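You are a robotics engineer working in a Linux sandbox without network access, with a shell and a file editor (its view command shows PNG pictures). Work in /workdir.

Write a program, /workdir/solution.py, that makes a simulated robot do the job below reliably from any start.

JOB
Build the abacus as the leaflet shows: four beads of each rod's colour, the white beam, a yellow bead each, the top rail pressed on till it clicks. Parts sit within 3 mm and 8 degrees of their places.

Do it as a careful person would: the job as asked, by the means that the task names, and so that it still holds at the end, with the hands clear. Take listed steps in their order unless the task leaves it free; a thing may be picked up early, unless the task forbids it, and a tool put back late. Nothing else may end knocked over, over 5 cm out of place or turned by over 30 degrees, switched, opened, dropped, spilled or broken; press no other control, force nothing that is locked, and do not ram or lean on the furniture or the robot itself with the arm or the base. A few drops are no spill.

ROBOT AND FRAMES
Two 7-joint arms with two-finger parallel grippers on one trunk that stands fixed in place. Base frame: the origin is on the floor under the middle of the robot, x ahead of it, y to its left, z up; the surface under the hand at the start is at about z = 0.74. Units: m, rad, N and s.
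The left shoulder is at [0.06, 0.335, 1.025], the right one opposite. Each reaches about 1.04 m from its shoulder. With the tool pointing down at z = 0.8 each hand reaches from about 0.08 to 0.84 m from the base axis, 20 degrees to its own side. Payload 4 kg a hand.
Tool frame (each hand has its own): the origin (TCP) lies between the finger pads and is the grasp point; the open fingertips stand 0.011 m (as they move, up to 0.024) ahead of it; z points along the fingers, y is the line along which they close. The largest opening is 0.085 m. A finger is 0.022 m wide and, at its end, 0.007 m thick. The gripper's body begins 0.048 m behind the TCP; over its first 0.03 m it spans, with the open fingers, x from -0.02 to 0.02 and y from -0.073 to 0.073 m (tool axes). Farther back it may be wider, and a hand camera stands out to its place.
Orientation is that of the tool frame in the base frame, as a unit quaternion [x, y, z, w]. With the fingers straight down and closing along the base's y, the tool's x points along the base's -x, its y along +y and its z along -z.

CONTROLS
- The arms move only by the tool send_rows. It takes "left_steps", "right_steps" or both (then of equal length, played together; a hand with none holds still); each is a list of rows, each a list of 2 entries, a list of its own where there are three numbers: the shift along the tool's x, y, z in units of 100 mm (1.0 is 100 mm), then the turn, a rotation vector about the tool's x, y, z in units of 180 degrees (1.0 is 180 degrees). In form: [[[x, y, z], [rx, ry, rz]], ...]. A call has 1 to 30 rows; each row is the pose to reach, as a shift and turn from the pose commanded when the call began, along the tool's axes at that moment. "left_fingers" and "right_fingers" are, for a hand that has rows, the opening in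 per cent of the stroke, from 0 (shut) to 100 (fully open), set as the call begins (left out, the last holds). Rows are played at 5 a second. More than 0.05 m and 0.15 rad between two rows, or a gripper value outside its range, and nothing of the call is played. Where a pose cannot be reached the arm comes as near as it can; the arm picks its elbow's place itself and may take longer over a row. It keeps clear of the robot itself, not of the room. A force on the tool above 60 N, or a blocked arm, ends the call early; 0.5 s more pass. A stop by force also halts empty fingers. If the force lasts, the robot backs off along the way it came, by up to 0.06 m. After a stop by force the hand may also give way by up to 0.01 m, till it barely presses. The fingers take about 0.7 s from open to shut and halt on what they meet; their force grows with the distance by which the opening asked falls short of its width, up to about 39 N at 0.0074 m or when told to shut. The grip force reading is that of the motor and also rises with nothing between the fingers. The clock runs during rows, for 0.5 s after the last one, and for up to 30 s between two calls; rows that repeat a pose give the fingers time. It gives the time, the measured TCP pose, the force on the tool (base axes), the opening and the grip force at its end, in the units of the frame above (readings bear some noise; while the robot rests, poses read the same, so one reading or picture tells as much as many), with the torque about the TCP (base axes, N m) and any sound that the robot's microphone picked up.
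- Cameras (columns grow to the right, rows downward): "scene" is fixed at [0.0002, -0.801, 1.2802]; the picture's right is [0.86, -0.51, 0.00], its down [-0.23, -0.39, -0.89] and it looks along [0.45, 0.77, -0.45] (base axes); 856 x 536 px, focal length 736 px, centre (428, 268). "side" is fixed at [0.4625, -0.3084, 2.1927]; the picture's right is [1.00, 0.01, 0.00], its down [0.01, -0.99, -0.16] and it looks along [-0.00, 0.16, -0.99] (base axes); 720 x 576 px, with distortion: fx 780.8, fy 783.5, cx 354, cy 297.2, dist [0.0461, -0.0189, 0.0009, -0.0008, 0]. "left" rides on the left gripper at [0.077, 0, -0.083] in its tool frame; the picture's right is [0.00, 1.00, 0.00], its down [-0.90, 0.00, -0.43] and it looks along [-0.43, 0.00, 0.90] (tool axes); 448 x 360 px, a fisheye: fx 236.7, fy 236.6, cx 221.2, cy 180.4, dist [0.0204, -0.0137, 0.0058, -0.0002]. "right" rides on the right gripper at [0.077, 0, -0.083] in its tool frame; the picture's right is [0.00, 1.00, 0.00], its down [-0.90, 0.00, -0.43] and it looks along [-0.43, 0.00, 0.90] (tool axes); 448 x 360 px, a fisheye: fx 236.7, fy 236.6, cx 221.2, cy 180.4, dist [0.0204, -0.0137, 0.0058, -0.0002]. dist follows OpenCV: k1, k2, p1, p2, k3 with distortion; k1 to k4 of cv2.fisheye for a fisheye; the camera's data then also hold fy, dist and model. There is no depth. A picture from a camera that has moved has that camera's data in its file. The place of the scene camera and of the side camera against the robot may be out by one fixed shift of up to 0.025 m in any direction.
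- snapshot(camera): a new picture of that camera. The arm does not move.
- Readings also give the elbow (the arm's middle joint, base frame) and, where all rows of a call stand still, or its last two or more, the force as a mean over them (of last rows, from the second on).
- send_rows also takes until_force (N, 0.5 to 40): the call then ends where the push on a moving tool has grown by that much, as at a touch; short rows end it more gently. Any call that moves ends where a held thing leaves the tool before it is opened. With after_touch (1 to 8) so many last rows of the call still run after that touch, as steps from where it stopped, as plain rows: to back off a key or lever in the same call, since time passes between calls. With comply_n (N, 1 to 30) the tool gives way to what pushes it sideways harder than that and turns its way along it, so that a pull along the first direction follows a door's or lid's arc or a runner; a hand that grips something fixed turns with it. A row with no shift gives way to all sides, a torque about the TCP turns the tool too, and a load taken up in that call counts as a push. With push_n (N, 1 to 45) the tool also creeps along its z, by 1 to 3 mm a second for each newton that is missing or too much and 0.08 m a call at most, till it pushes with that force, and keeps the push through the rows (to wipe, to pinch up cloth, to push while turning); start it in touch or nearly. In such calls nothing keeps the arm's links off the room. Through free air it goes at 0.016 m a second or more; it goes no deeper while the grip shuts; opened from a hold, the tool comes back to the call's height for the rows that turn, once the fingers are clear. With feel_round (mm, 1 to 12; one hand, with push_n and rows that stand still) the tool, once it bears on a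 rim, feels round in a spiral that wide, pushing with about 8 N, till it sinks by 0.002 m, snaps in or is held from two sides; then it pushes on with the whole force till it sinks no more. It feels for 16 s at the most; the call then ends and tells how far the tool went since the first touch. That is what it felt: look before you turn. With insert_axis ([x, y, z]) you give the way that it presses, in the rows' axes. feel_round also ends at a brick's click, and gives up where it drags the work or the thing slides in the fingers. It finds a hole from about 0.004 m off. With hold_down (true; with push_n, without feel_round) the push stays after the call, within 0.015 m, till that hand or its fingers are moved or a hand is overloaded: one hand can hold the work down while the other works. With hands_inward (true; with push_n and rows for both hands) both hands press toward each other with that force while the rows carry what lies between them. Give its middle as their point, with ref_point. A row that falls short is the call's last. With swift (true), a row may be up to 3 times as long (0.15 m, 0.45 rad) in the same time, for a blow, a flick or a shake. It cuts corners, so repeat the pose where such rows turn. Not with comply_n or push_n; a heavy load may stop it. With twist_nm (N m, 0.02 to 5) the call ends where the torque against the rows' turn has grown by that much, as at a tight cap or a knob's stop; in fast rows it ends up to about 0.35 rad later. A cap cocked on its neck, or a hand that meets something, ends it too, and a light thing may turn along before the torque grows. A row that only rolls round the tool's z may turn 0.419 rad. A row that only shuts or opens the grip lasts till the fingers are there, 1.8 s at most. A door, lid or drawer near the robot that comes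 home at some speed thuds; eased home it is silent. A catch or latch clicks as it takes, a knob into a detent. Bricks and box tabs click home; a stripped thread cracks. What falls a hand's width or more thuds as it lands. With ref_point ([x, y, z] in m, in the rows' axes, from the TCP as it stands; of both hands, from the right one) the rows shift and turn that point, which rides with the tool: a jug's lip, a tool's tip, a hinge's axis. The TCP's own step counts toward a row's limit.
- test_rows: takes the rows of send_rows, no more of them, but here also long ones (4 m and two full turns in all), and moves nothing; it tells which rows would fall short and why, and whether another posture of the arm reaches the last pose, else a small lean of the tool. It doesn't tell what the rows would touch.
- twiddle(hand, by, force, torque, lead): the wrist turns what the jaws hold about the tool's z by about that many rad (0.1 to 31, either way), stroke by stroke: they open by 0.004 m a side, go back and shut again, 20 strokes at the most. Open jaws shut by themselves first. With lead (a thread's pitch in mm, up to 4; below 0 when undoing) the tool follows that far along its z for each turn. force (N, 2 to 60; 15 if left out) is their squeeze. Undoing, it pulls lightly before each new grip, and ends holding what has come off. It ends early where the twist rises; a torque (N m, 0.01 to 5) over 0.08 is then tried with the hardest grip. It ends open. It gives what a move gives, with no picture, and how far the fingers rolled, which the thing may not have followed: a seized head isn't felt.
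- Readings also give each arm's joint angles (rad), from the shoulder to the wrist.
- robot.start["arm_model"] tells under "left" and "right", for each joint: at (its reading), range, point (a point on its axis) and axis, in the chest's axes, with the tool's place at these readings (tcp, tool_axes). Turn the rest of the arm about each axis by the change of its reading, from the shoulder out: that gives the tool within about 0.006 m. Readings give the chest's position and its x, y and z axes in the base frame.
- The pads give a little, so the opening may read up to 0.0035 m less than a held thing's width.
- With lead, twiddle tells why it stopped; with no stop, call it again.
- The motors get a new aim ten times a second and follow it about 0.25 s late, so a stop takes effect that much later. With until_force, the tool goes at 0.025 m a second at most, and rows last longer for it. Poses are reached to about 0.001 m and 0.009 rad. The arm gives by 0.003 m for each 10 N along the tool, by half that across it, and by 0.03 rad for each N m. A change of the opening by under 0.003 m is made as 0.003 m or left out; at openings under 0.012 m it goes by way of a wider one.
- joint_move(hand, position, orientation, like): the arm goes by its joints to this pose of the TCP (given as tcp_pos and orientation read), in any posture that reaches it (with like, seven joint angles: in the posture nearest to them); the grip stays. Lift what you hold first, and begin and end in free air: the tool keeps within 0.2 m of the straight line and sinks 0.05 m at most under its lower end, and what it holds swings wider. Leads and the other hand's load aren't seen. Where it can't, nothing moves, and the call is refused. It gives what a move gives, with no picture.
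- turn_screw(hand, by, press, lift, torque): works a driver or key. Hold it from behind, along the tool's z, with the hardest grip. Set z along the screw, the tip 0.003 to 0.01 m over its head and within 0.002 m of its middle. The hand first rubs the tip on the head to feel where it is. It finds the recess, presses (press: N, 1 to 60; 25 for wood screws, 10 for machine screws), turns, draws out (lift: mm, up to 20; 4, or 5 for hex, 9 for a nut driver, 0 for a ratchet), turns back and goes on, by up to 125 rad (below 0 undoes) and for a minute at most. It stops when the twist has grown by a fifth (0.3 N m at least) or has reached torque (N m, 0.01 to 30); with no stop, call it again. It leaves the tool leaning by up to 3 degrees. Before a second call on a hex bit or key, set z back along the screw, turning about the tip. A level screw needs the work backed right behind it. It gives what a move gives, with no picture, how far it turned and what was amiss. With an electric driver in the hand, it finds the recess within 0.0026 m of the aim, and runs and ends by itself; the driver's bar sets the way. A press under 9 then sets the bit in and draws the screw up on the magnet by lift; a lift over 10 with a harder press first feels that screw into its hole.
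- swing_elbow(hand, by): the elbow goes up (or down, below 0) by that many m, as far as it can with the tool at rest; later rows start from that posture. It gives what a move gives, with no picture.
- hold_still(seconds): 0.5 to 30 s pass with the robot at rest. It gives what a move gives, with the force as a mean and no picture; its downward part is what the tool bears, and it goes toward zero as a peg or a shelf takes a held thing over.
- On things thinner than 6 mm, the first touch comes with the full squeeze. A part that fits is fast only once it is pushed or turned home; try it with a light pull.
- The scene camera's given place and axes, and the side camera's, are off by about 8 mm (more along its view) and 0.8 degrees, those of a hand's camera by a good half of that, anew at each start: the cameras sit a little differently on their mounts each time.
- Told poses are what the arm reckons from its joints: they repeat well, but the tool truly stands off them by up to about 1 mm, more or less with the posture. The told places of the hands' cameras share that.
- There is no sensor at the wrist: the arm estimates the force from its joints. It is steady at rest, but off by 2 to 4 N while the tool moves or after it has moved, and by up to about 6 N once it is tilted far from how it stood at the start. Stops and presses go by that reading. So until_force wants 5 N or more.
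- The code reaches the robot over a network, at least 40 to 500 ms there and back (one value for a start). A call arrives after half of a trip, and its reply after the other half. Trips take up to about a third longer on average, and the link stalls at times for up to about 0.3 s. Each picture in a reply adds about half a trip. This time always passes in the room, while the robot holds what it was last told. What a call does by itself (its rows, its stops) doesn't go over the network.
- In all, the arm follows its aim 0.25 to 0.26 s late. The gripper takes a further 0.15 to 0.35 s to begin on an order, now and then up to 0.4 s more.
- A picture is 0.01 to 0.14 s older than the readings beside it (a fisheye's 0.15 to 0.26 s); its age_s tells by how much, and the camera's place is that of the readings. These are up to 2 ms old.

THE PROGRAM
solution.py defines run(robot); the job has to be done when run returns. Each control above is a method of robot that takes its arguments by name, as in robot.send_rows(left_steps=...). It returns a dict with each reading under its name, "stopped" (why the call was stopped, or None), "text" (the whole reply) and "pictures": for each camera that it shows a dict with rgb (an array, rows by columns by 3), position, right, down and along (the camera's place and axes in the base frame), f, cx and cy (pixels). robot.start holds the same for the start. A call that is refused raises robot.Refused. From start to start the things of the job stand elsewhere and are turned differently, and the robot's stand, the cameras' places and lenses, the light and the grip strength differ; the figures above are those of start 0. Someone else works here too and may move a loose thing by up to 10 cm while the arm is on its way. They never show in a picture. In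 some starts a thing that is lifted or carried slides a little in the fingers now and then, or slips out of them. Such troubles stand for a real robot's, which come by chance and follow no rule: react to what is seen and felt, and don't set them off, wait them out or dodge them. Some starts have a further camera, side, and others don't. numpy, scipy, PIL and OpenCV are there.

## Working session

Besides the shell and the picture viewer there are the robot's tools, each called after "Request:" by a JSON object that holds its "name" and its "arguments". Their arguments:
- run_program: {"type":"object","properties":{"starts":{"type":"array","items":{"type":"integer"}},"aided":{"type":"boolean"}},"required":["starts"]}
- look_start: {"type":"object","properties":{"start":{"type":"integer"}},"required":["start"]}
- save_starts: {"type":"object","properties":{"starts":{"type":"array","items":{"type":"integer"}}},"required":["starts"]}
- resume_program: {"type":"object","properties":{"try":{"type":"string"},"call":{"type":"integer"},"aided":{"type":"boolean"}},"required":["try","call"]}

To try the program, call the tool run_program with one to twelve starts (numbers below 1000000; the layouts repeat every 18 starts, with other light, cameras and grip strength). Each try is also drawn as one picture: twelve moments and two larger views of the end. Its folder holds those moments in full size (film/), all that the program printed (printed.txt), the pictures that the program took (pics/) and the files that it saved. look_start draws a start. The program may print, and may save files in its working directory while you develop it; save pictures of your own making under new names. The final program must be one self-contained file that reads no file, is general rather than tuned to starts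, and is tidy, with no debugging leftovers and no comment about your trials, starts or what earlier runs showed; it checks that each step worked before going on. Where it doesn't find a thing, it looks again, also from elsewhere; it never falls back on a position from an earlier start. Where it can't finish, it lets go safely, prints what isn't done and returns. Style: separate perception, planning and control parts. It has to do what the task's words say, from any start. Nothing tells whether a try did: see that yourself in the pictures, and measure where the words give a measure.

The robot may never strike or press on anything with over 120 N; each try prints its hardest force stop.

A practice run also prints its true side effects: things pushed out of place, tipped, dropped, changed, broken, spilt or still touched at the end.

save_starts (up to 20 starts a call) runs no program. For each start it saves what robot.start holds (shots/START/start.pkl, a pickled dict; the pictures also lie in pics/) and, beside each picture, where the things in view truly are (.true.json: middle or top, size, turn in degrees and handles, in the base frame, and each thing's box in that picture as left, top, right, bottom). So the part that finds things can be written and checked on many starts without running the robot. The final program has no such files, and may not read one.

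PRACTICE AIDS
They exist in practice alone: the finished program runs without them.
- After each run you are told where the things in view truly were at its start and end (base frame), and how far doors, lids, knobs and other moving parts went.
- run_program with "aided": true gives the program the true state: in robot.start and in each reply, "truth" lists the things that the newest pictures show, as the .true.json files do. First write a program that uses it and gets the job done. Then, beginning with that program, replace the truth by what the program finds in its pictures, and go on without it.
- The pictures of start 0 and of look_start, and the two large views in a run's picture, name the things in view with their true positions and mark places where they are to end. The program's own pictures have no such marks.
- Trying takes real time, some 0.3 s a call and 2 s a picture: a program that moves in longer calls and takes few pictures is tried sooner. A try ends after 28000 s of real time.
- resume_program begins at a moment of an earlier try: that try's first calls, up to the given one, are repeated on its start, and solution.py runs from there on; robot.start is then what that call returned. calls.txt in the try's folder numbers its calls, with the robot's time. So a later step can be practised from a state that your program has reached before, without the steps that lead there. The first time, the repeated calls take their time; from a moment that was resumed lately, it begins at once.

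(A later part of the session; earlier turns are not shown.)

Request:
{"name": "run_program", "arguments": {"starts": [41,43,44,45,46,47,48,49,50,51,52,53]}}

```text
start 41: the program ran to its end; ended at 868 s after 320 calls; force stops 0; side effects: none; picture: runs/025_start41/film.png
truly, at the start (base frame, m): abacus base middle [0.595, 0.002, 0.824], turned -162.0 degrees; red bead middle [0.733, 0.21, 0.757], turned 139.0 degrees; red bead middle [0.795, 0.355, 0.757], turned 179.0 degrees; red bead middle [0.637, 0.177, 0.757], turned 147.0 degrees; red bead middle [0.655, -0.166, 0.753], turned 171.0 degrees; yellow bead middle [0.776, 0.146, 0.757], turned 57.0 degrees; blue bead middle [0.651, 0.277, 0.757], turned -33.0 degrees; blue bead middle [0.818, 0.28, 0.757], turned 53.0 degrees; blue bead middle [0.464, 0.137, 0.749], turned -110.0 degrees; blue bead middle [0.444, -0.222, 0.749], turned -138.0 degrees; yellow bead middle [0.511, 0.327, 0.753], turned 120.0 degrees; green bead middle [0.554, -0.176, 0.757], turned 113.0 degrees; green bead middle [0.536, 0.15, 0.757], turned 154.0 degrees; green bead middle [0.622, -0.355, 0.757], turned -13.0 degrees; green bead middle [0.426, -0.367, 0.749], turned 167.0 degrees; yellow bead middle [0.485, -0.331, 0.749], turned 172.0 degrees
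truly, at the end (base frame, m): abacus base middle [0.595, 0.002, 0.824], turned -162.0 degrees; red bead middle [0.637, 0.016, 0.793], turned 146.0 degrees; red bead middle [0.638, 0.016, 0.811], turned -179.0 degrees; red bead middle [0.637, 0.016, 0.775], turned -112.0 degrees; red bead middle [0.638, 0.017, 0.829], turned 101.0 degrees; yellow bead middle [0.638, 0.016, 0.875], turned 74.0 degrees; blue bead middle [0.594, 0.002, 0.793], turned -16.0 degrees; blue bead middle [0.594, 0.002, 0.829], turned 74.0 degrees; blue bead middle [0.595, 0.002, 0.811], turned -104.0 degrees; blue bead middle [0.595, 0.002, 0.775], turned -133.0 degrees; yellow bead middle [0.552, -0.012, 0.875], turned 142.0 degrees; green bead middle [0.552, -0.012, 0.793], turned 116.0 degrees; green bead middle [0.552, -0.011, 0.811], turned 177.0 degrees; green bead middle [0.551, -0.012, 0.775], turned 9.0 degrees; green bead middle [0.552, -0.012, 0.829], turned -169.0 degrees; yellow bead middle [0.595, 0.002, 0.875], turned -171.0 degrees
The abacus is built.

start 43: the simulator could not run this start; take another

start 44: the program ran to its end; ended at 835 s after 321 calls; force stops 0; side effects: none; picture: runs/025_start44/film.png
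truly, at the start (base frame, m): abacus base middle [0.547, 0.037, 0.824], turned 33.0 degrees; red bead middle [0.781, 0.379, 0.752], turned -46.0 degrees; red bead middle [0.643, 0.171, 0.757], turned -125.0 degrees; red bead middle [0.6, 0.436, 0.749], turned 167.0 degrees; red bead middle [0.736, -0.085, 0.749], turned -109.0 degrees; yellow bead middle [0.57, 0.272, 0.757], turned -170.0 degrees; blue bead middle [0.704, 0.267, 0.757], turned 116.0 degrees; blue bead middle [0.641, 0.3, 0.757], turned -120.0 degrees; blue bead middle [0.375, 0.17, 0.749], turned -92.0 degrees; blue bead middle [0.389, -0.321, 0.749], turned 36.0 degrees; yellow bead middle [0.476, 0.276, 0.757], turned 24.0 degrees; green bead middle [0.582, -0.245, 0.757], turned -90.0 degrees; green bead middle [0.363, 0.402, 0.749], turned 90.0 degrees; green bead middle [0.584, -0.387, 0.752], turned -70.0 degrees; green bead middle [0.515, -0.193, 0.757], turned 56.0 degrees; yellow bead middle [0.415, -0.153, 0.749], turned 104.0 degrees
truly, at the end (base frame, m): abacus base middle [0.547, 0.037, 0.824], turned 33.0 degrees; red bead middle [0.51, 0.013, 0.829], turned -10.0 degrees; red bead middle [0.51, 0.012, 0.775], turned -50.0 degrees; red bead middle [0.51, 0.012, 0.793], turned 112.0 degrees; red bead middle [0.509, 0.013, 0.811], turned -135.0 degrees; yellow bead middle [0.548, 0.037, 0.875], turned -137.0 degrees; blue bead middle [0.548, 0.037, 0.793], turned 109.0 degrees; blue bead middle [0.548, 0.038, 0.775], turned -116.0 degrees; blue bead middle [0.547, 0.038, 0.811], turned -97.0 degrees; blue bead middle [0.547, 0.037, 0.829], turned 77.0 degrees; yellow bead middle [0.585, 0.062, 0.875], turned 26.0 degrees; green bead middle [0.585, 0.062, 0.793], turned -87.0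 degrees; green bead middle [0.585, 0.062, 0.811], turned 127.0 degrees; green bead middle [0.585, 0.062, 0.829], turned 59.0 degrees; green bead middle [0.585, 0.062, 0.775], turned 55.0 degrees; yellow bead middle [0.509, 0.013, 0.875], turned 107.0 degrees
The abacus is built.

start 45: the simulator could not run this start; take another

start 46: the simulator could not run this start; take another

start 47: the simulator could not run this start; take another

start 48: the simulator could not run this start; take another

start 49: the program did not end by itself; ended at 97 s after 46 calls; force stops 0; side effects: none; picture: runs/025_start49/film.png
truly, at the start (base frame, m): abacus base middle [0.652, 0.079, 0.824], turned 69.0 degrees; red bead middle [0.602, 0.322, 0.757], turned 71.0 degrees; red bead middle [0.627, 0.391, 0.757], turned -21.0 degrees; red bead middle [0.741, 0.337, 0.757], turned -169.0 degrees; red bead middle [0.585, -0.122, 0.757], turned -90.0 degrees; yellow bead middle [0.622, 0.458, 0.757], turned -179.0 degrees; blue bead middle [0.745, 0.417, 0.757], turned -149.0 degrees; blue bead middle [0.736, 0.23, 0.757], turned -161.0 degrees; blue bead middle [0.365, 0.348, 0.749], turned -15.0 degrees; blue bead middle [0.344, -0.173, 0.749], turned 158.0 degrees; yellow bead middle [0.499, 0.254, 0.757], turned 10.0 degrees; green bead middle [0.582, -0.195, 0.757], turned -90.0 degrees; green bead middle [0.419, 0.264, 0.749], turned 129.0 degrees; green bead middle [0.584, -0.281, 0.757], turned -90.0 degrees; green bead middle [0.46, -0.118, 0.753], turned 41.0 degrees; yellow bead middle [0.487, -0.294, 0.757], turned 158.0 degrees
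truly, at the end (base frame, m): abacus base middle [0.652, 0.079, 0.824], turned 69.0 degrees; red bead middle [0.602, 0.322, 0.757], turned 71.0 degrees; red bead middle [0.627, 0.391, 0.757], turned -21.0 degrees; red bead middle [0.741, 0.337, 0.757], turned -169.0 degrees; red bead middle [0.585, -0.122, 0.757], turned -90.0 degrees; yellow bead middle [0.622, 0.458, 0.757], turned -179.0 degrees; blue bead middle [0.745, 0.417, 0.757], turned -149.0 degrees; blue bead middle [0.736, 0.23, 0.757], turned -161.0 degrees; blue bead middle [0.365, 0.348, 0.749], turned -15.0 degrees; blue bead middle [0.344, -0.173, 0.749], turned 158.0 degrees; yellow bead middle [0.499, 0.254, 0.757], turned 10.0 degrees; green bead middle [0.582, -0.195, 0.757], turned -90.0 degrees; green bead middle [0.419, 0.264, 0.749], turned 129.0 degrees; green bead middle [0.584, -0.281, 0.757], turned -90.0 degrees; green bead middle [0.46, -0.118, 0.753], turned 41.0 degrees; yellow bead middle [0.487, -0.294, 0.757], turned 158.0 degrees

start 50: the simulator could not run this start; take another

start 51: the program ran to its end; ended at 758 s after 322 calls; force stops 0; side effects: none; picture: runs/025_start51/film.png
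truly, at the start (base frame, m): abacus base middle [0.54, 0.07, 0.824], turned 54.0 degrees; red bead middle [0.762, 0.445, 0.757], turned 132.0 degrees; red bead middle [0.611, 0.419, 0.757], turned 164.0 degrees; red bead middle [0.614, 0.223, 0.757], turned 54.0 degrees; red bead middle [0.712, -0.126, 0.757], turned 178.0 degrees; yellow bead middle [0.67, 0.445, 0.757], turned 30.0 degrees; blue bead middle [0.681, 0.321, 0.757], turned -22.0 degrees; blue bead middle [0.605, 0.345, 0.757], turned -90.0 degrees; blue bead middle [0.403, 0.346, 0.749], turned -152.0 degrees; blue bead middle [0.408, -0.122, 0.749], turned -57.0 degrees; yellow bead middle [0.539, 0.493, 0.749], turned 180.0 degrees; green bead middle [0.791, -0.199, 0.749], turned -22.0 degrees; green bead middle [0.316, 0.378, 0.749], turned 69.0 degrees; green bead middle [0.598, -0.338, 0.752], turned 85.0 degrees; green bead middle [0.513, -0.196, 0.757], turned -102.0 degrees; yellow bead middle [0.495, -0.289, 0.757], turned -40.0 degrees
truly, at the end (base frame, m): abacus base middle [0.54, 0.07, 0.824], turned 54.0 degrees; red bead middle [0.513, 0.034, 0.829], turned 124.0 degrees; red bead middle [0.514, 0.034, 0.793], turned -164.0 degrees; red bead middle [0.514, 0.034, 0.811], turned 16.0 degrees; red bead middle [0.514, 0.034, 0.775], turned -91.0 degrees; yellow bead middle [0.541, 0.07, 0.875], turned 70.0 degrees; blue bead middle [0.54, 0.071, 0.793], turned -27.0 degrees; blue bead middle [0.54, 0.071, 0.775], turned -101.0 degrees; blue bead middle [0.54, 0.07, 0.829], turned -108.0 degrees; blue bead middle [0.54, 0.071, 0.811], turned 1.0 degrees; yellow bead middle [0.567, 0.107, 0.875], turned 144.0 degrees; green bead middle [0.567, 0.107, 0.829], turned 27.0 degrees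; green bead middle [0.567, 0.107, 0.811], turned 126.0 degrees; green bead middle [0.567, 0.107, 0.793], turned -168.0 degrees; green bead middle [0.567, 0.107, 0.775], turned -41.0 degrees; yellow bead middle [0.513, 0.034, 0.875], turned -31.0 degrees
The abacus is built.

start 52: the simulator could not run this start; take another

start 53: the program ran to its end; ended at 752 s after 316 calls; force stops 0; side effects: none; picture: runs/025_start53/film.png
truly, at the start (base frame, m): abacus base middle [0.585, 0.026, 0.824], turned -5.0 degrees; red bead middle [0.563, 0.354, 0.757], turned 156.0 degrees; red bead middle [0.635, 0.361, 0.757], turned -42.0 degrees; red bead middle [0.59, 0.199, 0.757], turned -86.0 degrees; red bead middle [0.602, -0.158, 0.757], turned 116.0 degrees; yellow bead middle [0.741, 0.404, 0.757], turned 29.0 degrees; blue bead middle [0.642, 0.274, 0.757], turned 177.0 degrees; blue bead middle [0.575, 0.278, 0.757], turned -3.0 degrees; blue bead middle [0.369, 0.324, 0.749], turned -157.0 degrees; blue bead middle [0.485, -0.225, 0.757], turned -67.0 degrees; yellow bead middle [0.428, 0.298, 0.749], turned 25.0 degrees; green bead middle [0.587, -0.229, 0.757], turned -10.0 degrees; green bead middle [0.406, 0.188, 0.749], turned 77.0 degrees; green bead middle [0.584, -0.348, 0.757], turned -22.0 degrees; green bead middle [0.511, -0.167, 0.757], turned -90.0 degrees; yellow bead middle [0.374, -0.186, 0.749], turned -155.0 degrees
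truly, at the end (base frame, m): abacus base middle [0.585, 0.026, 0.824], turned -5.0 degrees; red bead middle [0.541, 0.03, 0.793], turned 151.0 degrees; red bead middle [0.54, 0.03, 0.811], turned -45.0 degrees; red bead middle [0.54, 0.03, 0.829], turned -92.0 degrees; red bead middle [0.54, 0.03, 0.775], turned 105.0 degrees; yellow bead middle [0.541, 0.03, 0.875], turned 24.0 degrees; blue bead middle [0.585, 0.026, 0.775], turned 169.0 degrees; blue bead middle [0.585, 0.026, 0.793], turned -4.0 degrees; blue bead middle [0.585, 0.026, 0.829], turned -133.0 degrees; blue bead middle [0.585, 0.027, 0.811], turned -89.0 degrees; yellow bead middle [0.585, 0.026, 0.875], turned 20.0 degrees; green bead middle [0.63, 0.023, 0.811], turned -14.0 degrees; green bead middle [0.63, 0.023, 0.775], turned 68.0 degrees; green bead middle [0.63, 0.023, 0.793], turned -29.0 degrees; green bead middle [0.63, 0.023, 0.829], turned -93.0 degrees; yellow bead middle [0.63, 0.022, 0.875], turned -145.0 degrees
The abacus is built.
```

```bash
cd /workdir; ls runs | grep 025; ls runs/025_start49; cat runs/025_start49/printed.txt; tail -5 runs/025_start49/calls.txt; tail -5 runs/025_start49/debug.txt | cut -c1-200; free -m; dmesg 2>/dev/null | tail -15; ps aux --sort=-rss | head -8 | cut -c1-200
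```

```text
025_start41
025_start43
025_start44
025_start45
025_start46
025_start47
025_start48
025_start49
025_start50
025_start51
025_start52
025_start53
calls.txt
debug.txt
film
film.png
pics
printed.txt
solution.py
42 89.7 s snapshot
43 93.1 s send_rows
44 93.2 s snapshot
45 96.6 s send_rows
46 96.7 s snapshot
[42] snap left
[43] send_rows left 14 {} t 93.1 [0.6499, 0.0787, 0.9425] q [0.41, 0.9, 0.03, 0.78, -0.03, 1.46, 0.02] ey 0.204 w 0.0853 F [0.3, 0.2, 1.4] []
[44] snap left
[45] send_rows left 14 {} t 96.6 [0.6504, 0.0786, 0.942] q [0.3, 0.91, -0.28, 0.78, 0.22, 1.46, 1.48] ey 0.2349 w 0.0853 F [0.3, -0.4, -0.5] []
[46] snap left
               total        used        free      shared  buff/cache   available
Mem:            3984         352        3589          13         264        3632
Swap:              0           0           0
USER       PID %CPU %MEM    VSZ   RSS TTY      STAT START   TIME COMMAND
root         1  0.4  0.3  66584 14368 ?        S<Ll Dec27   2:34 /process_api --firecracker-init --addr 0.0.0.0:2024 --max-ws-buffer-size 32768 --block-local-connections --log-vsock-port 5002 --contro
agent    30159  0.0  0.1   7112  4232 ?        R    06:03   0:00 ps aux --sort=-rss
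agent    30161  0.0  0.0   7696  3372 ?        S    06:03   0:00 cut -c1-200
agent    30145  0.0  0.0   6080  3344 ?        S    06:03   0:00 bash /dev/fd/3
agent    30160  0.0  0.0   7696  3324 ?        S    06:03   0:00 head -8
agent      447  0.0  0.0   6080  3292 ?        Ss   Dec27   0:00 bash /dev/fd/3
```

```bash
cd /workdir && cat src/30_fit.py src/50_scene.py
```

```text
# ============================================================================
# Perception
# ============================================================================

FISHEYE_CIRCLE = 1.04
GAMMA = 2.2
OUTLINE_STEP = 2.0
MOUNT_SPREAD = np.array([4 * MM, 4 * MM, 7 * MM] + [0.6 * DEG] * 3)
TOLD_SPREAD = np.array([0.5 * MM] * 3 + [0.1 * DEG] * 3)


class Mount:
    """How a camera truly sits against its told place, in its own axes."""

    def __init__(self):
        self.pose = np.eye(4)


class View:
    """One picture of a hand's fisheye camera, with the tool's pose and the fingers' opening at that time."""

    def __init__(self, picture, mount, tool, opening):
        self.rgb = np.asarray(picture["rgb"], np.float32)
        self.light = (self.rgb / 255) ** GAMMA
        self.height, self.width = self.rgb.shape[:2]
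        axes = np.array([picture["right"], picture["down"], picture["along"]], float).T
        self.told = frame(picture["position"], Rotation.from_matrix(axes).as_matrix())
        self.mount, self.error = mount, np.eye(4)
        self.hand = Body("hand", finger_solids(round(opening, 4)) + [PALM], tool)
        self.focal = np.array([picture["f"], picture["fy"]], float)
        self.centre = np.array([picture["cx"], picture["cy"]], float)
        self.dist = np.array(picture["dist"], float)
        self.paints = classify(self.rgb)

    @property
    def pose(self):
        return self.told @ self.mount.pose @ self.error

    @property
    def eye(self):
        return self.pose[:3, 3]

    def lens(self, points):
        """Pixels of points given in the camera's axes."""
        x, y, z = points[..., 0], points[..., 1], points[..., 2]
        k = self.dist
        r = np.maximum(np.hypot(x, y), 1e-9)
        t = np.minimum(np.arctan2(r, z), 1.5)
        scale = t * (1 + t ** 2 * (k[0] + t ** 2 * (k[1] + t ** 2 * (k[2] + t ** 2 * k[3])))) / r
        return np.stack([x * scale, y * scale], -1) * self.focal + self.centre

    def project(self, points):
        return self.lens(apply(inverse(self.pose), points))

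    def sees(self, points, margin=4):
        """Which points are in the picture and not behind the camera's own hand."""
        pixels = self.project(points)
        seen = np.all((pixels > margin) & (pixels < np.array([self.width, self.height]) - 1 - margin), axis=1)
        seen &= np.linalg.norm((pixels - self.centre) / (self.focal - margin), axis=1) < FISHEYE_CIRCLE
        seen[seen] = ~self.hand.hides(self.eye, points[seen], 2 * MM)
        return seen


def classify(rgb):
    """Maps that rise by about 1 from a paint's surroundings to the paint itself."""
    smooth = cv2.GaussianBlur(rgb, (0, 0), 0.7)
    hue, sat, value = cv2.split(cv2.cvtColor(smooth / 255, cv2.COLOR_RGB2HSV))
    hue = np.where(hue > 300, hue - 360, hue)
    table = ramp(hue, 38, 48) * ramp(hue, 185, 175) * ramp(sat, 0.36, 0.3) * ramp(sat, 0.03, 0.06)
    greenness = np.log(smooth + 5) @ np.float32([-0.5, 1, -0.5])
    bare = (table > 0.5) & (value > 0.25)
    usual_value, usual_greenness = 0.5, 0.1
    if bare.sum() > 2000:
        usual_value, usual_greenness = np.median(value[bare]), np.median(greenness[bare])
    value = value / usual_value
    lit = ramp(value, 0.15, 0.3)
    paints = {
        "red": ramp(hue, -25, -15) * ramp(hue, 13, 9) * ramp(sat, 0.35, 0.5) * ramp(value, 0.25, 0.4),
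        "yellow": ramp(hue, 34, 39) * ramp(hue, 62, 55) * ramp(sat, 0.5, 0.66) * lit,
        "green": ramp(hue, 80, 100) * ramp(hue, 170, 155) * ramp(sat, 0.27, 0.38) * lit,
        "blue": ramp(hue, 208, 215) * ramp(hue, 255, 245) * ramp(sat, 0.34, 0.47) * lit,
        "brown": (ramp(hue, -15, 0) * ramp(hue, 40, 30) * ramp(sat, 0.12, 0.22) * ramp(sat, 0.8, 0.7)
                  * ramp(value - (28 - hue).clip(0, 10) * 0.06, 0.95, 0.75) * ramp(value, 0.1, 0.2)),
        "board": (ramp(hue, 23, 27) * ramp(hue, 47, 42) * ramp(sat, 0.25, 0.32) * ramp(sat, 0.68, 0.62)
                  * ramp(value, 0.6, 0.8)),
        "table": table * ramp(value, 0.35, 0.5),
        "paper": ramp(value * (1 - sat), 0.8, 1.3) * ramp(usual_greenness - greenness, 0.02, 0.045),
        "white": np.log(smooth[..., 2] + 10) / 0.3,
        "hole": -np.log(smooth.max(2) + 10) / 0.4,
    }
    paints["wood"] = 0.7 * paints["brown"] - np.log(smooth[..., 1] + 10) / 0.7
    return {name: share.astype(np.float32) for name, share in paints.items()}


def sample(image, pixels):
    """The image's values at any array of pixels."""
    flat = np.ascontiguousarray(pixels, np.float32).reshape(-1, 2)
    rows = -(-len(flat) // 1024)
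    grid = np.zeros((max(rows, 1) * 1024, 2), np.float32)
    grid[:len(flat)] = flat
    values = cv2.remap(image, grid.reshape(-1, 1024, 2), None, cv2.INTER_LINEAR, borderMode=cv2.BORDER_REPLICATE)
    return values.reshape((-1,) + image.shape[2:])[:len(flat)].reshape(pixels.shape[:-1] + image.shape[2:])


class Trace:
    """Where the outline of a body is found in one view, within reach pixels of where it should be."""

    def __init__(self, view, body, others, reach):
        self.view, self.body = view, body
        self._lay_out(others)
        if len(self.points):
            self._search(reach)

    def _lay_out(self, others):
        """Spreads points along the outline, but not where it is hidden or has the same paint behind it."""
        view, body = self.view, self.body
        eye = apply(inverse(body.pose), view.eye)
        rows = []
        for index, solid in enumerate(body.solids):
            if solid.paint:
                points, ways, lengths = solid.outline(eye, OUTLINE_STEP / view.focal[0])
                outward = np.cross(ways, points - eye)
                outward *= np.sign(np.sum(outward * (points - solid.middle), axis=1))[:, None]
                rows.append(np.c_[points, unit(outward), ways, lengths, np.full(len(points), index)])
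        rows = np.concatenate(rows)
        rows = rows[view.sees(apply(body.pose, rows[:, :3]))]
        paints = np.array([solid.paint or "" for solid in body.solids])
        for other in [body] + [other for other in others if other is not body]:
            into = inverse(other.pose) @ body.pose
            for index, solid in enumerate(other.solids + other.cargo):
                if len(rows) and not solid.mark:
                    owner = rows[:, 10].astype(int)
                    grow, sunk = (-0.1 * MM, 2.5 * MM) if other is body else (MM, 0.0)
                    entry = solid.entry(apply(into, eye), apply(into, rows[:, :3]), grow)
                    lost = entry < 1 - sunk / np.linalg.norm(rows[:, :3] - eye, axis=1)
                    lost |= np.isfinite(entry) & (paints[owner] == solid.paint)
                    rows = rows[~lost | ((owner == index) & (other is body))]
        self.points, self.lengths, self.solid = rows[:, :3], rows[:, 9], rows[:, 10].astype(int)
        self.pixels, outer, ahead = (view.project(apply(body.pose, self.points + 0.1 * MM * step))
                                     for step in (0, rows[:, 3:6], rows[:, 6:9]))
        self.normals = unit(ahead - self.pixels)[:, ::-1] * [1, -1]
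        self.normals *= np.sign(np.sum(self.normals * (outer - self.pixels), axis=1))[:, None]
        self.offsets, self.strengths = np.zeros(len(rows)), np.zeros(len(rows))

    def _search(self, reach):
        """Looks across the outline, in half pixels, for a change where the paint ends, sharper than a highlight's."""
        margin = 6
        steps = np.arange(-round(2 * reach) - margin, round(2 * reach) + margin + 1) * 0.5
        lines = self.pixels[:, None] + self.normals[:, None] * steps[:, None]
        beside = (self.normals[:, ::-1] * [1, -1])[:, None]
        colour = sum(sample(self.view.light, lines + k * beside) for k in (-1, 0, 1)) / 3
        colour *= 255 / GAMMA * (colour.mean(axis=(1, 2), keepdims=True) + 0.005) ** (1 / GAMMA - 1)
        share = np.zeros(lines.shape[:2], np.float32)
        for index in np.unique(self.solid):
            mine = self.solid == index
            paint = self.body.solids[index].paint
            share[mine] = -0.09 * steps if paint == "edge" else sample(self.view.paints[paint], lines[mine])

        def at(values, step):
            return values[:, margin + step:values.shape[1] - margin + step]

        change = np.linalg.norm(at(colour, 1) - at(colour, -1), axis=2)
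        sharp = ramp(change / (np.linalg.norm(at(colour, 5) - at(colour, -5), axis=2) + 1e-6), 0.23, 0.31)
        leaving = (np.maximum(at(share, -3), at(share, -6)) - at(share, 3)).clip(0, 1)
        steps = steps[margin:-margin]
        peak = np.zeros(change.shape, bool)
        peak[:, 1:-1] = (change[:, 1:-1] >= change[:, :-2]) & (change[:, 1:-1] > change[:, 2:])
        strength = peak * ramp(change, 3, 14) * sharp * leaving
        best = (strength * np.sqrt(change) * np.exp(-0.5 * (steps / reach) ** 2)).argmax(1).clip(1, len(steps) - 2)
        row = np.arange(len(best))
        before, top, after = change[row, best - 1], change[row, best], change[row, best + 1]
        between = 0.25 * (before - after) / np.minimum(before - 2 * top + after, -1e-6)
        self.offsets = steps[best] + between.clip(-0.25, 0.25)
        self.strengths = strength[row, best]

    def equations(self):
        """The pixel residuals, and their slopes for the body's and for the camera's six freedoms."""
        camera = self.view.pose
        world = apply(self.body.pose, self.points)
        local = apply(inverse(camera), world)
        pixels = self.view.lens(local)
        slope = np.stack([np.sum((self.view.lens(local + step) - pixels) * self.normals, axis=1)
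                          for step in np.eye(3) * 1e-6], 1) / 1e-6
        outer = slope @ camera[:3, :3].T
        residual = np.sum((pixels - self.pixels) * self.normals, axis=1) - self.offsets
        return (residual, np.c_[outer, np.cross(world - self.body.place, outer)],
                -np.c_[slope, np.cross(local, slope)])

    def match(self):
        """The length of outline in pixels that should show, and the length that does."""
        found = (self.strengths > 0.15) & (np.abs(self.offsets) < 1.0)
        return OUTLINE_STEP * np.array([self.lengths.sum(), self.lengths[found].sum()])


def fit(bodies, views, others=(), reaches=(6, 4, 2.5, 1.5, 1.5), calibrate=False):
    """Moves the bodies till their outlines lie on the pictures' edges.

    With calibrate, the cameras' mounts and the small error of each told place are fitted too.
    """
    mounts = list({id(view.mount): view.mount for view in views}.values()) if calibrate else []
    unknowns = list(bodies) + mounts + (list(views) if calibrate else [])
    slot = {id(thing): np.arange(6 * i, 6 * i + 6) for i, thing in enumerate(unknowns)}
    screens = list(bodies) + list(others)
    for reach in reaches:
        traces = [Trace(view, body, screens, reach) for view in views for body in bodies]
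        traces = [trace for trace in traces if trace.strengths.sum() > 2]
        for _ in range(3):
            normal, pull = np.zeros((6 * len(unknowns),) * 2), np.zeros(6 * len(unknowns))

            def add(index, slopes, residual, weight):
                normal[np.ix_(index, index)] += slopes.T @ (slopes * weight[:, None])
                pull[index] -= slopes.T @ (residual * weight)

            def hold(thing, shift, spin, spread, axes=np.eye(3)):
                slopes = np.kron(np.eye(2), axes.T)
                add(slot[id(thing)], slopes, slopes @ np.r_[shift, rotvec(spin)], 1 / spread ** 2)

            for trace in traces:
                residual, of_body, of_camera = trace.equations()
                weight = trace.strengths * trace.lengths / (1 + (residual / (0.3 * reach)) ** 2)
                if calibrate:
                    index = np.r_[slot[id(trace.body)], slot[id(trace.view.mount)], slot[id(trace.view)]]
                    add(index, np.c_[of_body, of_camera, of_camera], residual, weight)
                else:
                    add(slot[id(trace.body)], of_body, residual, weight)
            for body in bodies:
                hold(body, body.place - body.prior[:3, 3], body.pose[:3, :3] @ body.prior[:3, :3].T,
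                     body.spread, body.axes)
            for mount in mounts:
                hold(mount, mount.pose[:3, 3], mount.pose[:3, :3], MOUNT_SPREAD)
            for view in views if calibrate else ():
                hold(view, view.error[:3, 3], view.error[:3, :3], TOLD_SPREAD)
            step = np.linalg.solve(normal, pull)
            for body in bodies:
                shift, spin = step[slot[id(body)]].reshape(2, 3)
                body.pose = frame(body.place + shift, turn(spin) @ body.pose[:3, :3])
            for mount in mounts:
                shift, spin = step[slot[id(mount)]].reshape(2, 3)
                mount.pose = mount.pose @ frame(shift, turn(spin))
            for view in views if calibrate else ():
                shift, spin = step[slot[id(view)]].reshape(2, 3)
                view.error = view.error @ frame(shift, turn(spin))


def match(body, views, others=()):
    """How many pixels of a body's outline should show in the views, and the share of them that does."""
    due, found = sum((Trace(view, body, others, 2.0).match() for view in views), np.zeros(2))
    return due, found / max(due, 1.0)


def on_table(pose):
    return upright((*pose[:2, 3], TABLE_Z), yaw_of(pose))


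def upside_up(body):
    """Gives a part that is the same both ways up the pose in which its z points upward; a bead gets no spin."""
    if is_bead(body.name):
        body.pose = frame(body.place, turn_between(UP, body.pose[:3, 2] * np.sign(body.pose[2, 2])))
    elif body.name == "beam" and body.pose[2, 2] < 0:
        body.pose = body.pose @ SIDES[2]
    return body


def lying_pose(body, boards):
    """The pose in which the table and the boards bear a part that lies at this place and yaw, with this side up.

    Whether it just reaches onto a board's edge or just misses it is decided by the pose that it has now.
    """
    side = side_facing(body.name, body.pose)
    width, height = section(body.name, side)
    level = upright(body.place * [1, 1, 0], yaw_of(body.pose))
    length, width = (0.013, 0.013) if is_bead(body.name) else (BAR_LENGTH, width)
    foot = np.array(list(itertools.product(np.linspace(-length, length, 41), np.linspace(-width, width, 14), [0]))) / 2

    def borne(margin):
        floor = np.full(len(foot), TABLE_Z)
        for board in boards:
            on_board = np.abs(apply(inverse(board.pose) @ level, foot)[:, :2]) < board.solids[0].high[:2] + margin
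            floor[on_board.all(axis=1)] = TABLE_Z + BOARD_THICKNESS
        z, along, across = linprog([1, 0, 0], -np.c_[np.ones(len(foot)), foot[:, :2]], -floor, bounds=(None, None)).x
        normal = unit([-along, -across, 1])
        return level @ frame(UP * (z + height / 2 / normal[2]), turn_between(UP, normal)) @ inverse(SIDES[side])

    def misfit(pose):
        return np.abs(foot @ ((pose - body.pose) @ SIDES[side])[2, :3] + pose[2, 3] - body.place[2]).mean()

    return min((borne(margin * MM) for margin in (0, -2.5, 2.5)), key=misfit)


class Scene:
    """What is known of the table, kept up to date from the hands' pictures."""

    NEAREST_WALL = 0.55

    def __init__(self):
        self.table = Body("table", TABLE, frame(UP * TABLE_Z))
        self.wall = Body("wall", WALL, frame(Y * self.NEAREST_WALL))
        self.base = self.leaflet = self.dots = None
        self.boards, self.loose, self.built = [], [], []

    @property
    def standing(self):
        return [body for body in (self.base, self.leaflet) if body]

    @property
    def floors(self):
        foot = [Body("foot", LEAFLET_FOOT, on_table(self.leaflet.pose))] if self.leaflet else []
        return [self.table] + self.boards + foot

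    def obstacles(self, but=None):
        return [body for body in self.standing + [self.wall] + self.loose if body is not but]

    def parts(self, name):
        return [body for body in self.loose if body.name == name]

    def seated(self, step):
        return part(step.name, self.base.pose @ step.seat)

    def place_base(self, views):
        """Searches the views for the base; tells whether it was found."""
        first = self.base is None
        found = find_base(views, [] if first else self.base.cargo, self.standing[1:], calibrate=first)
        if found is None or self.dots not in (None, found[1]):
            return False
        if first:
            self.dots = found[1]
            self.base = Body("base", base_solids(self.dots), found[0].pose)
        self.base.pose = found[0].pose
        return True

    def place_room(self, views):
        self.leaflet = find_leaflet(views) or self.leaflet
        edge = find_table_edge(views)
        if edge:
            self.wall.pose = frame(Y * max(edge, self.NEAREST_WALL))

    def calibrate(self, views):
        """Fits the cameras' mounts to the base and the beads, which all views must show in the same places."""
        beads = [bead.expect(6 * MM, 6 * MM, 10 * DEG, 0.01) for bead in find_beads(views, self.standing, [])]
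        self.base.expect(6 * MM, 0.2 * MM, 0.1 * DEG, 2 * DEG, on_table(self.base.pose))
        fit([self.base] + beads, views, self.standing[1:], (7, 5, 3, 2, 1.5, 1.5), calibrate=True)

    def take_stock(self, views):
        """Finds the boards and all loose parts anew."""
        self.boards = find_boards(views, self.standing) or self.boards
        self.loose = []
        self._discover(views, TABLE_AREA)

    def search(self, views, place, radius):
        """Finds the loose parts round a place anew."""
        self.loose = [body for body in self.loose if flat_distance(body.place, place) > radius]
        self._discover(views, around(place, radius + 0.1))

    def _discover(self, views, area, held=()):
        """Adds the parts that show in an area; with several views also the beads that lie on the base or the beam."""
        for name in ("beam", "rail"):
            if name not in self.built + [body.name for body in self.loose + list(held)]:
                bar = find_bar(name, views, self.standing, area)
                self.loose += [self._rested(bar, views)] if bar else []
        floors = [(area, TABLE_Z)]
        if len(views) > 1 and self.built:
            tops = [PLATE_TOP] + [POST_TOP + KINDS["beam"].height] * ("beam" in self.built)
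            floors += [(around(self.base.place, 0.13), TABLE_Z + top) for top in tops]
        for area, floor in floors:
            beads = find_beads(views, self.standing, self.loose, area, floor)
            self.loose += [self._rested(bead, views) for bead in beads]

    def _rested(self, body, views):
        """Fits a part as it would lie on the table and the boards, if that suits the pictures."""
        free = upside_up(body).pose
        if is_bead(body.name) and tilt_of(free) > 8 * DEG:
            return body
        nearest = showing(body, views, self.standing, 3)
        least = match(body, nearest, self.standing)[1] - 0.2
        for _ in range(2):
            body.expect(3 * MM, 0.02 * MM, 0.01 * DEG, 2 * DEG, lying_pose(body, self.boards))
            share = fit_and_rate(body, nearest, self.standing, (3, 2, 1.5))
        if share < least or abs(body.place[2] - free[2, 3]) > 5 * MM:
            body.pose = free
        return holes_down(upside_up(body), views, self.standing)

    def check_base(self, view, others=()):
        """Whether the base is in its place, as far as a view from above it tells. A view from close by refits it."""
        base, before = self.base, self.base.pose
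        others = [*others, *self.standing[1:]]
        due = match(base, [view], others)[0]
        if due < 120 or view.hand.place[2] < TABLE_Z + RAIL_TOP:
            return True
        base.expect(2 * MM, 0.3 * MM, 0.1 * DEG, 0.5 * DEG, on_table(before))
        shows = fit_and_rate(base, [view], others, (3, 2, 1.5)) > 0.5
        if not shows or flat_distance(view.hand.place, base.place) > 0.15:
            base.pose = before
        return shows or due < 300

    def still_there(self, body, view):
        """Whether a close view shows a loose part where it was; refits it in its own plane."""
        before = body.pose
        axes = (before @ SIDES[side_facing(body.name, before, -view.hand.pose[:3, 2])])[:3, :3]
        body.expect_along(axes, np.array([2, 2, 0.05]) * MM, np.array([0.05, 0.05, 1]) * DEG)
        share = fit_and_rate(body, [view], self.obstacles(body), (7, 4, 2.5, 1.5))
        return share > 0.4 and offset(before, body.pose)[0] < 4 * MM

    def review(self, views, place, radius, held=()):
        """Brings the parts round a place up to date: refits them, drops those that are gone and adds new ones."""
        for board in self.boards:
            if flat_distance(board.place, place) < 0.2 + radius:
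                fit([board.expect(MM, 0.1 * MM, 0.01 * DEG, 0.3 * DEG)], views, self.obstacles(), (3, 2, 1.5))
        for body in list(self.loose):
            extent = 0 if is_bead(body.name) else BAR_LENGTH / 2
            others = self.obstacles(body) + list(held)
            if flat_distance(body.place, place) < radius + extent and showing(body, views[-1:], others):
                tilt = 8 * DEG if is_bead(body.name) else 2 * DEG
                fit([body.expect(5 * MM, 2 * MM, tilt, 3 * DEG)], views, others, (6, 4, 2.5, 1.5))
                if match(body, views[-1:], others)[1] > 0.5:
                    self._rested(body, views)
                else:
                    self.loose.remove(body)
        self._discover(views[-1:], around(place, radius + 0.1), held)

    def shows_seated(self, step, view):
        """Whether the view shows the step's part in its seat."""
        body = self.seated(step)
        if is_bead(step.name):
            return bead_shows(body, view, [self.base] + self.loose) > 0.4
        share = fit_and_rate(body.expect(MM, MM, 0.5 * DEG, 0.5 * DEG), [view], [self.base], (2.5, 1.5))
        distance, angle = offset(body.pose, body.prior)
        return share > 0.5 and distance < 3 * MM and angle < 4 * DEG

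    def build_in(self, step):
        self.base.cargo += [solid.moved(step.seat) for solid in KINDS[step.name].solids if not solid.mark]
        self.built.append(step.name)
```

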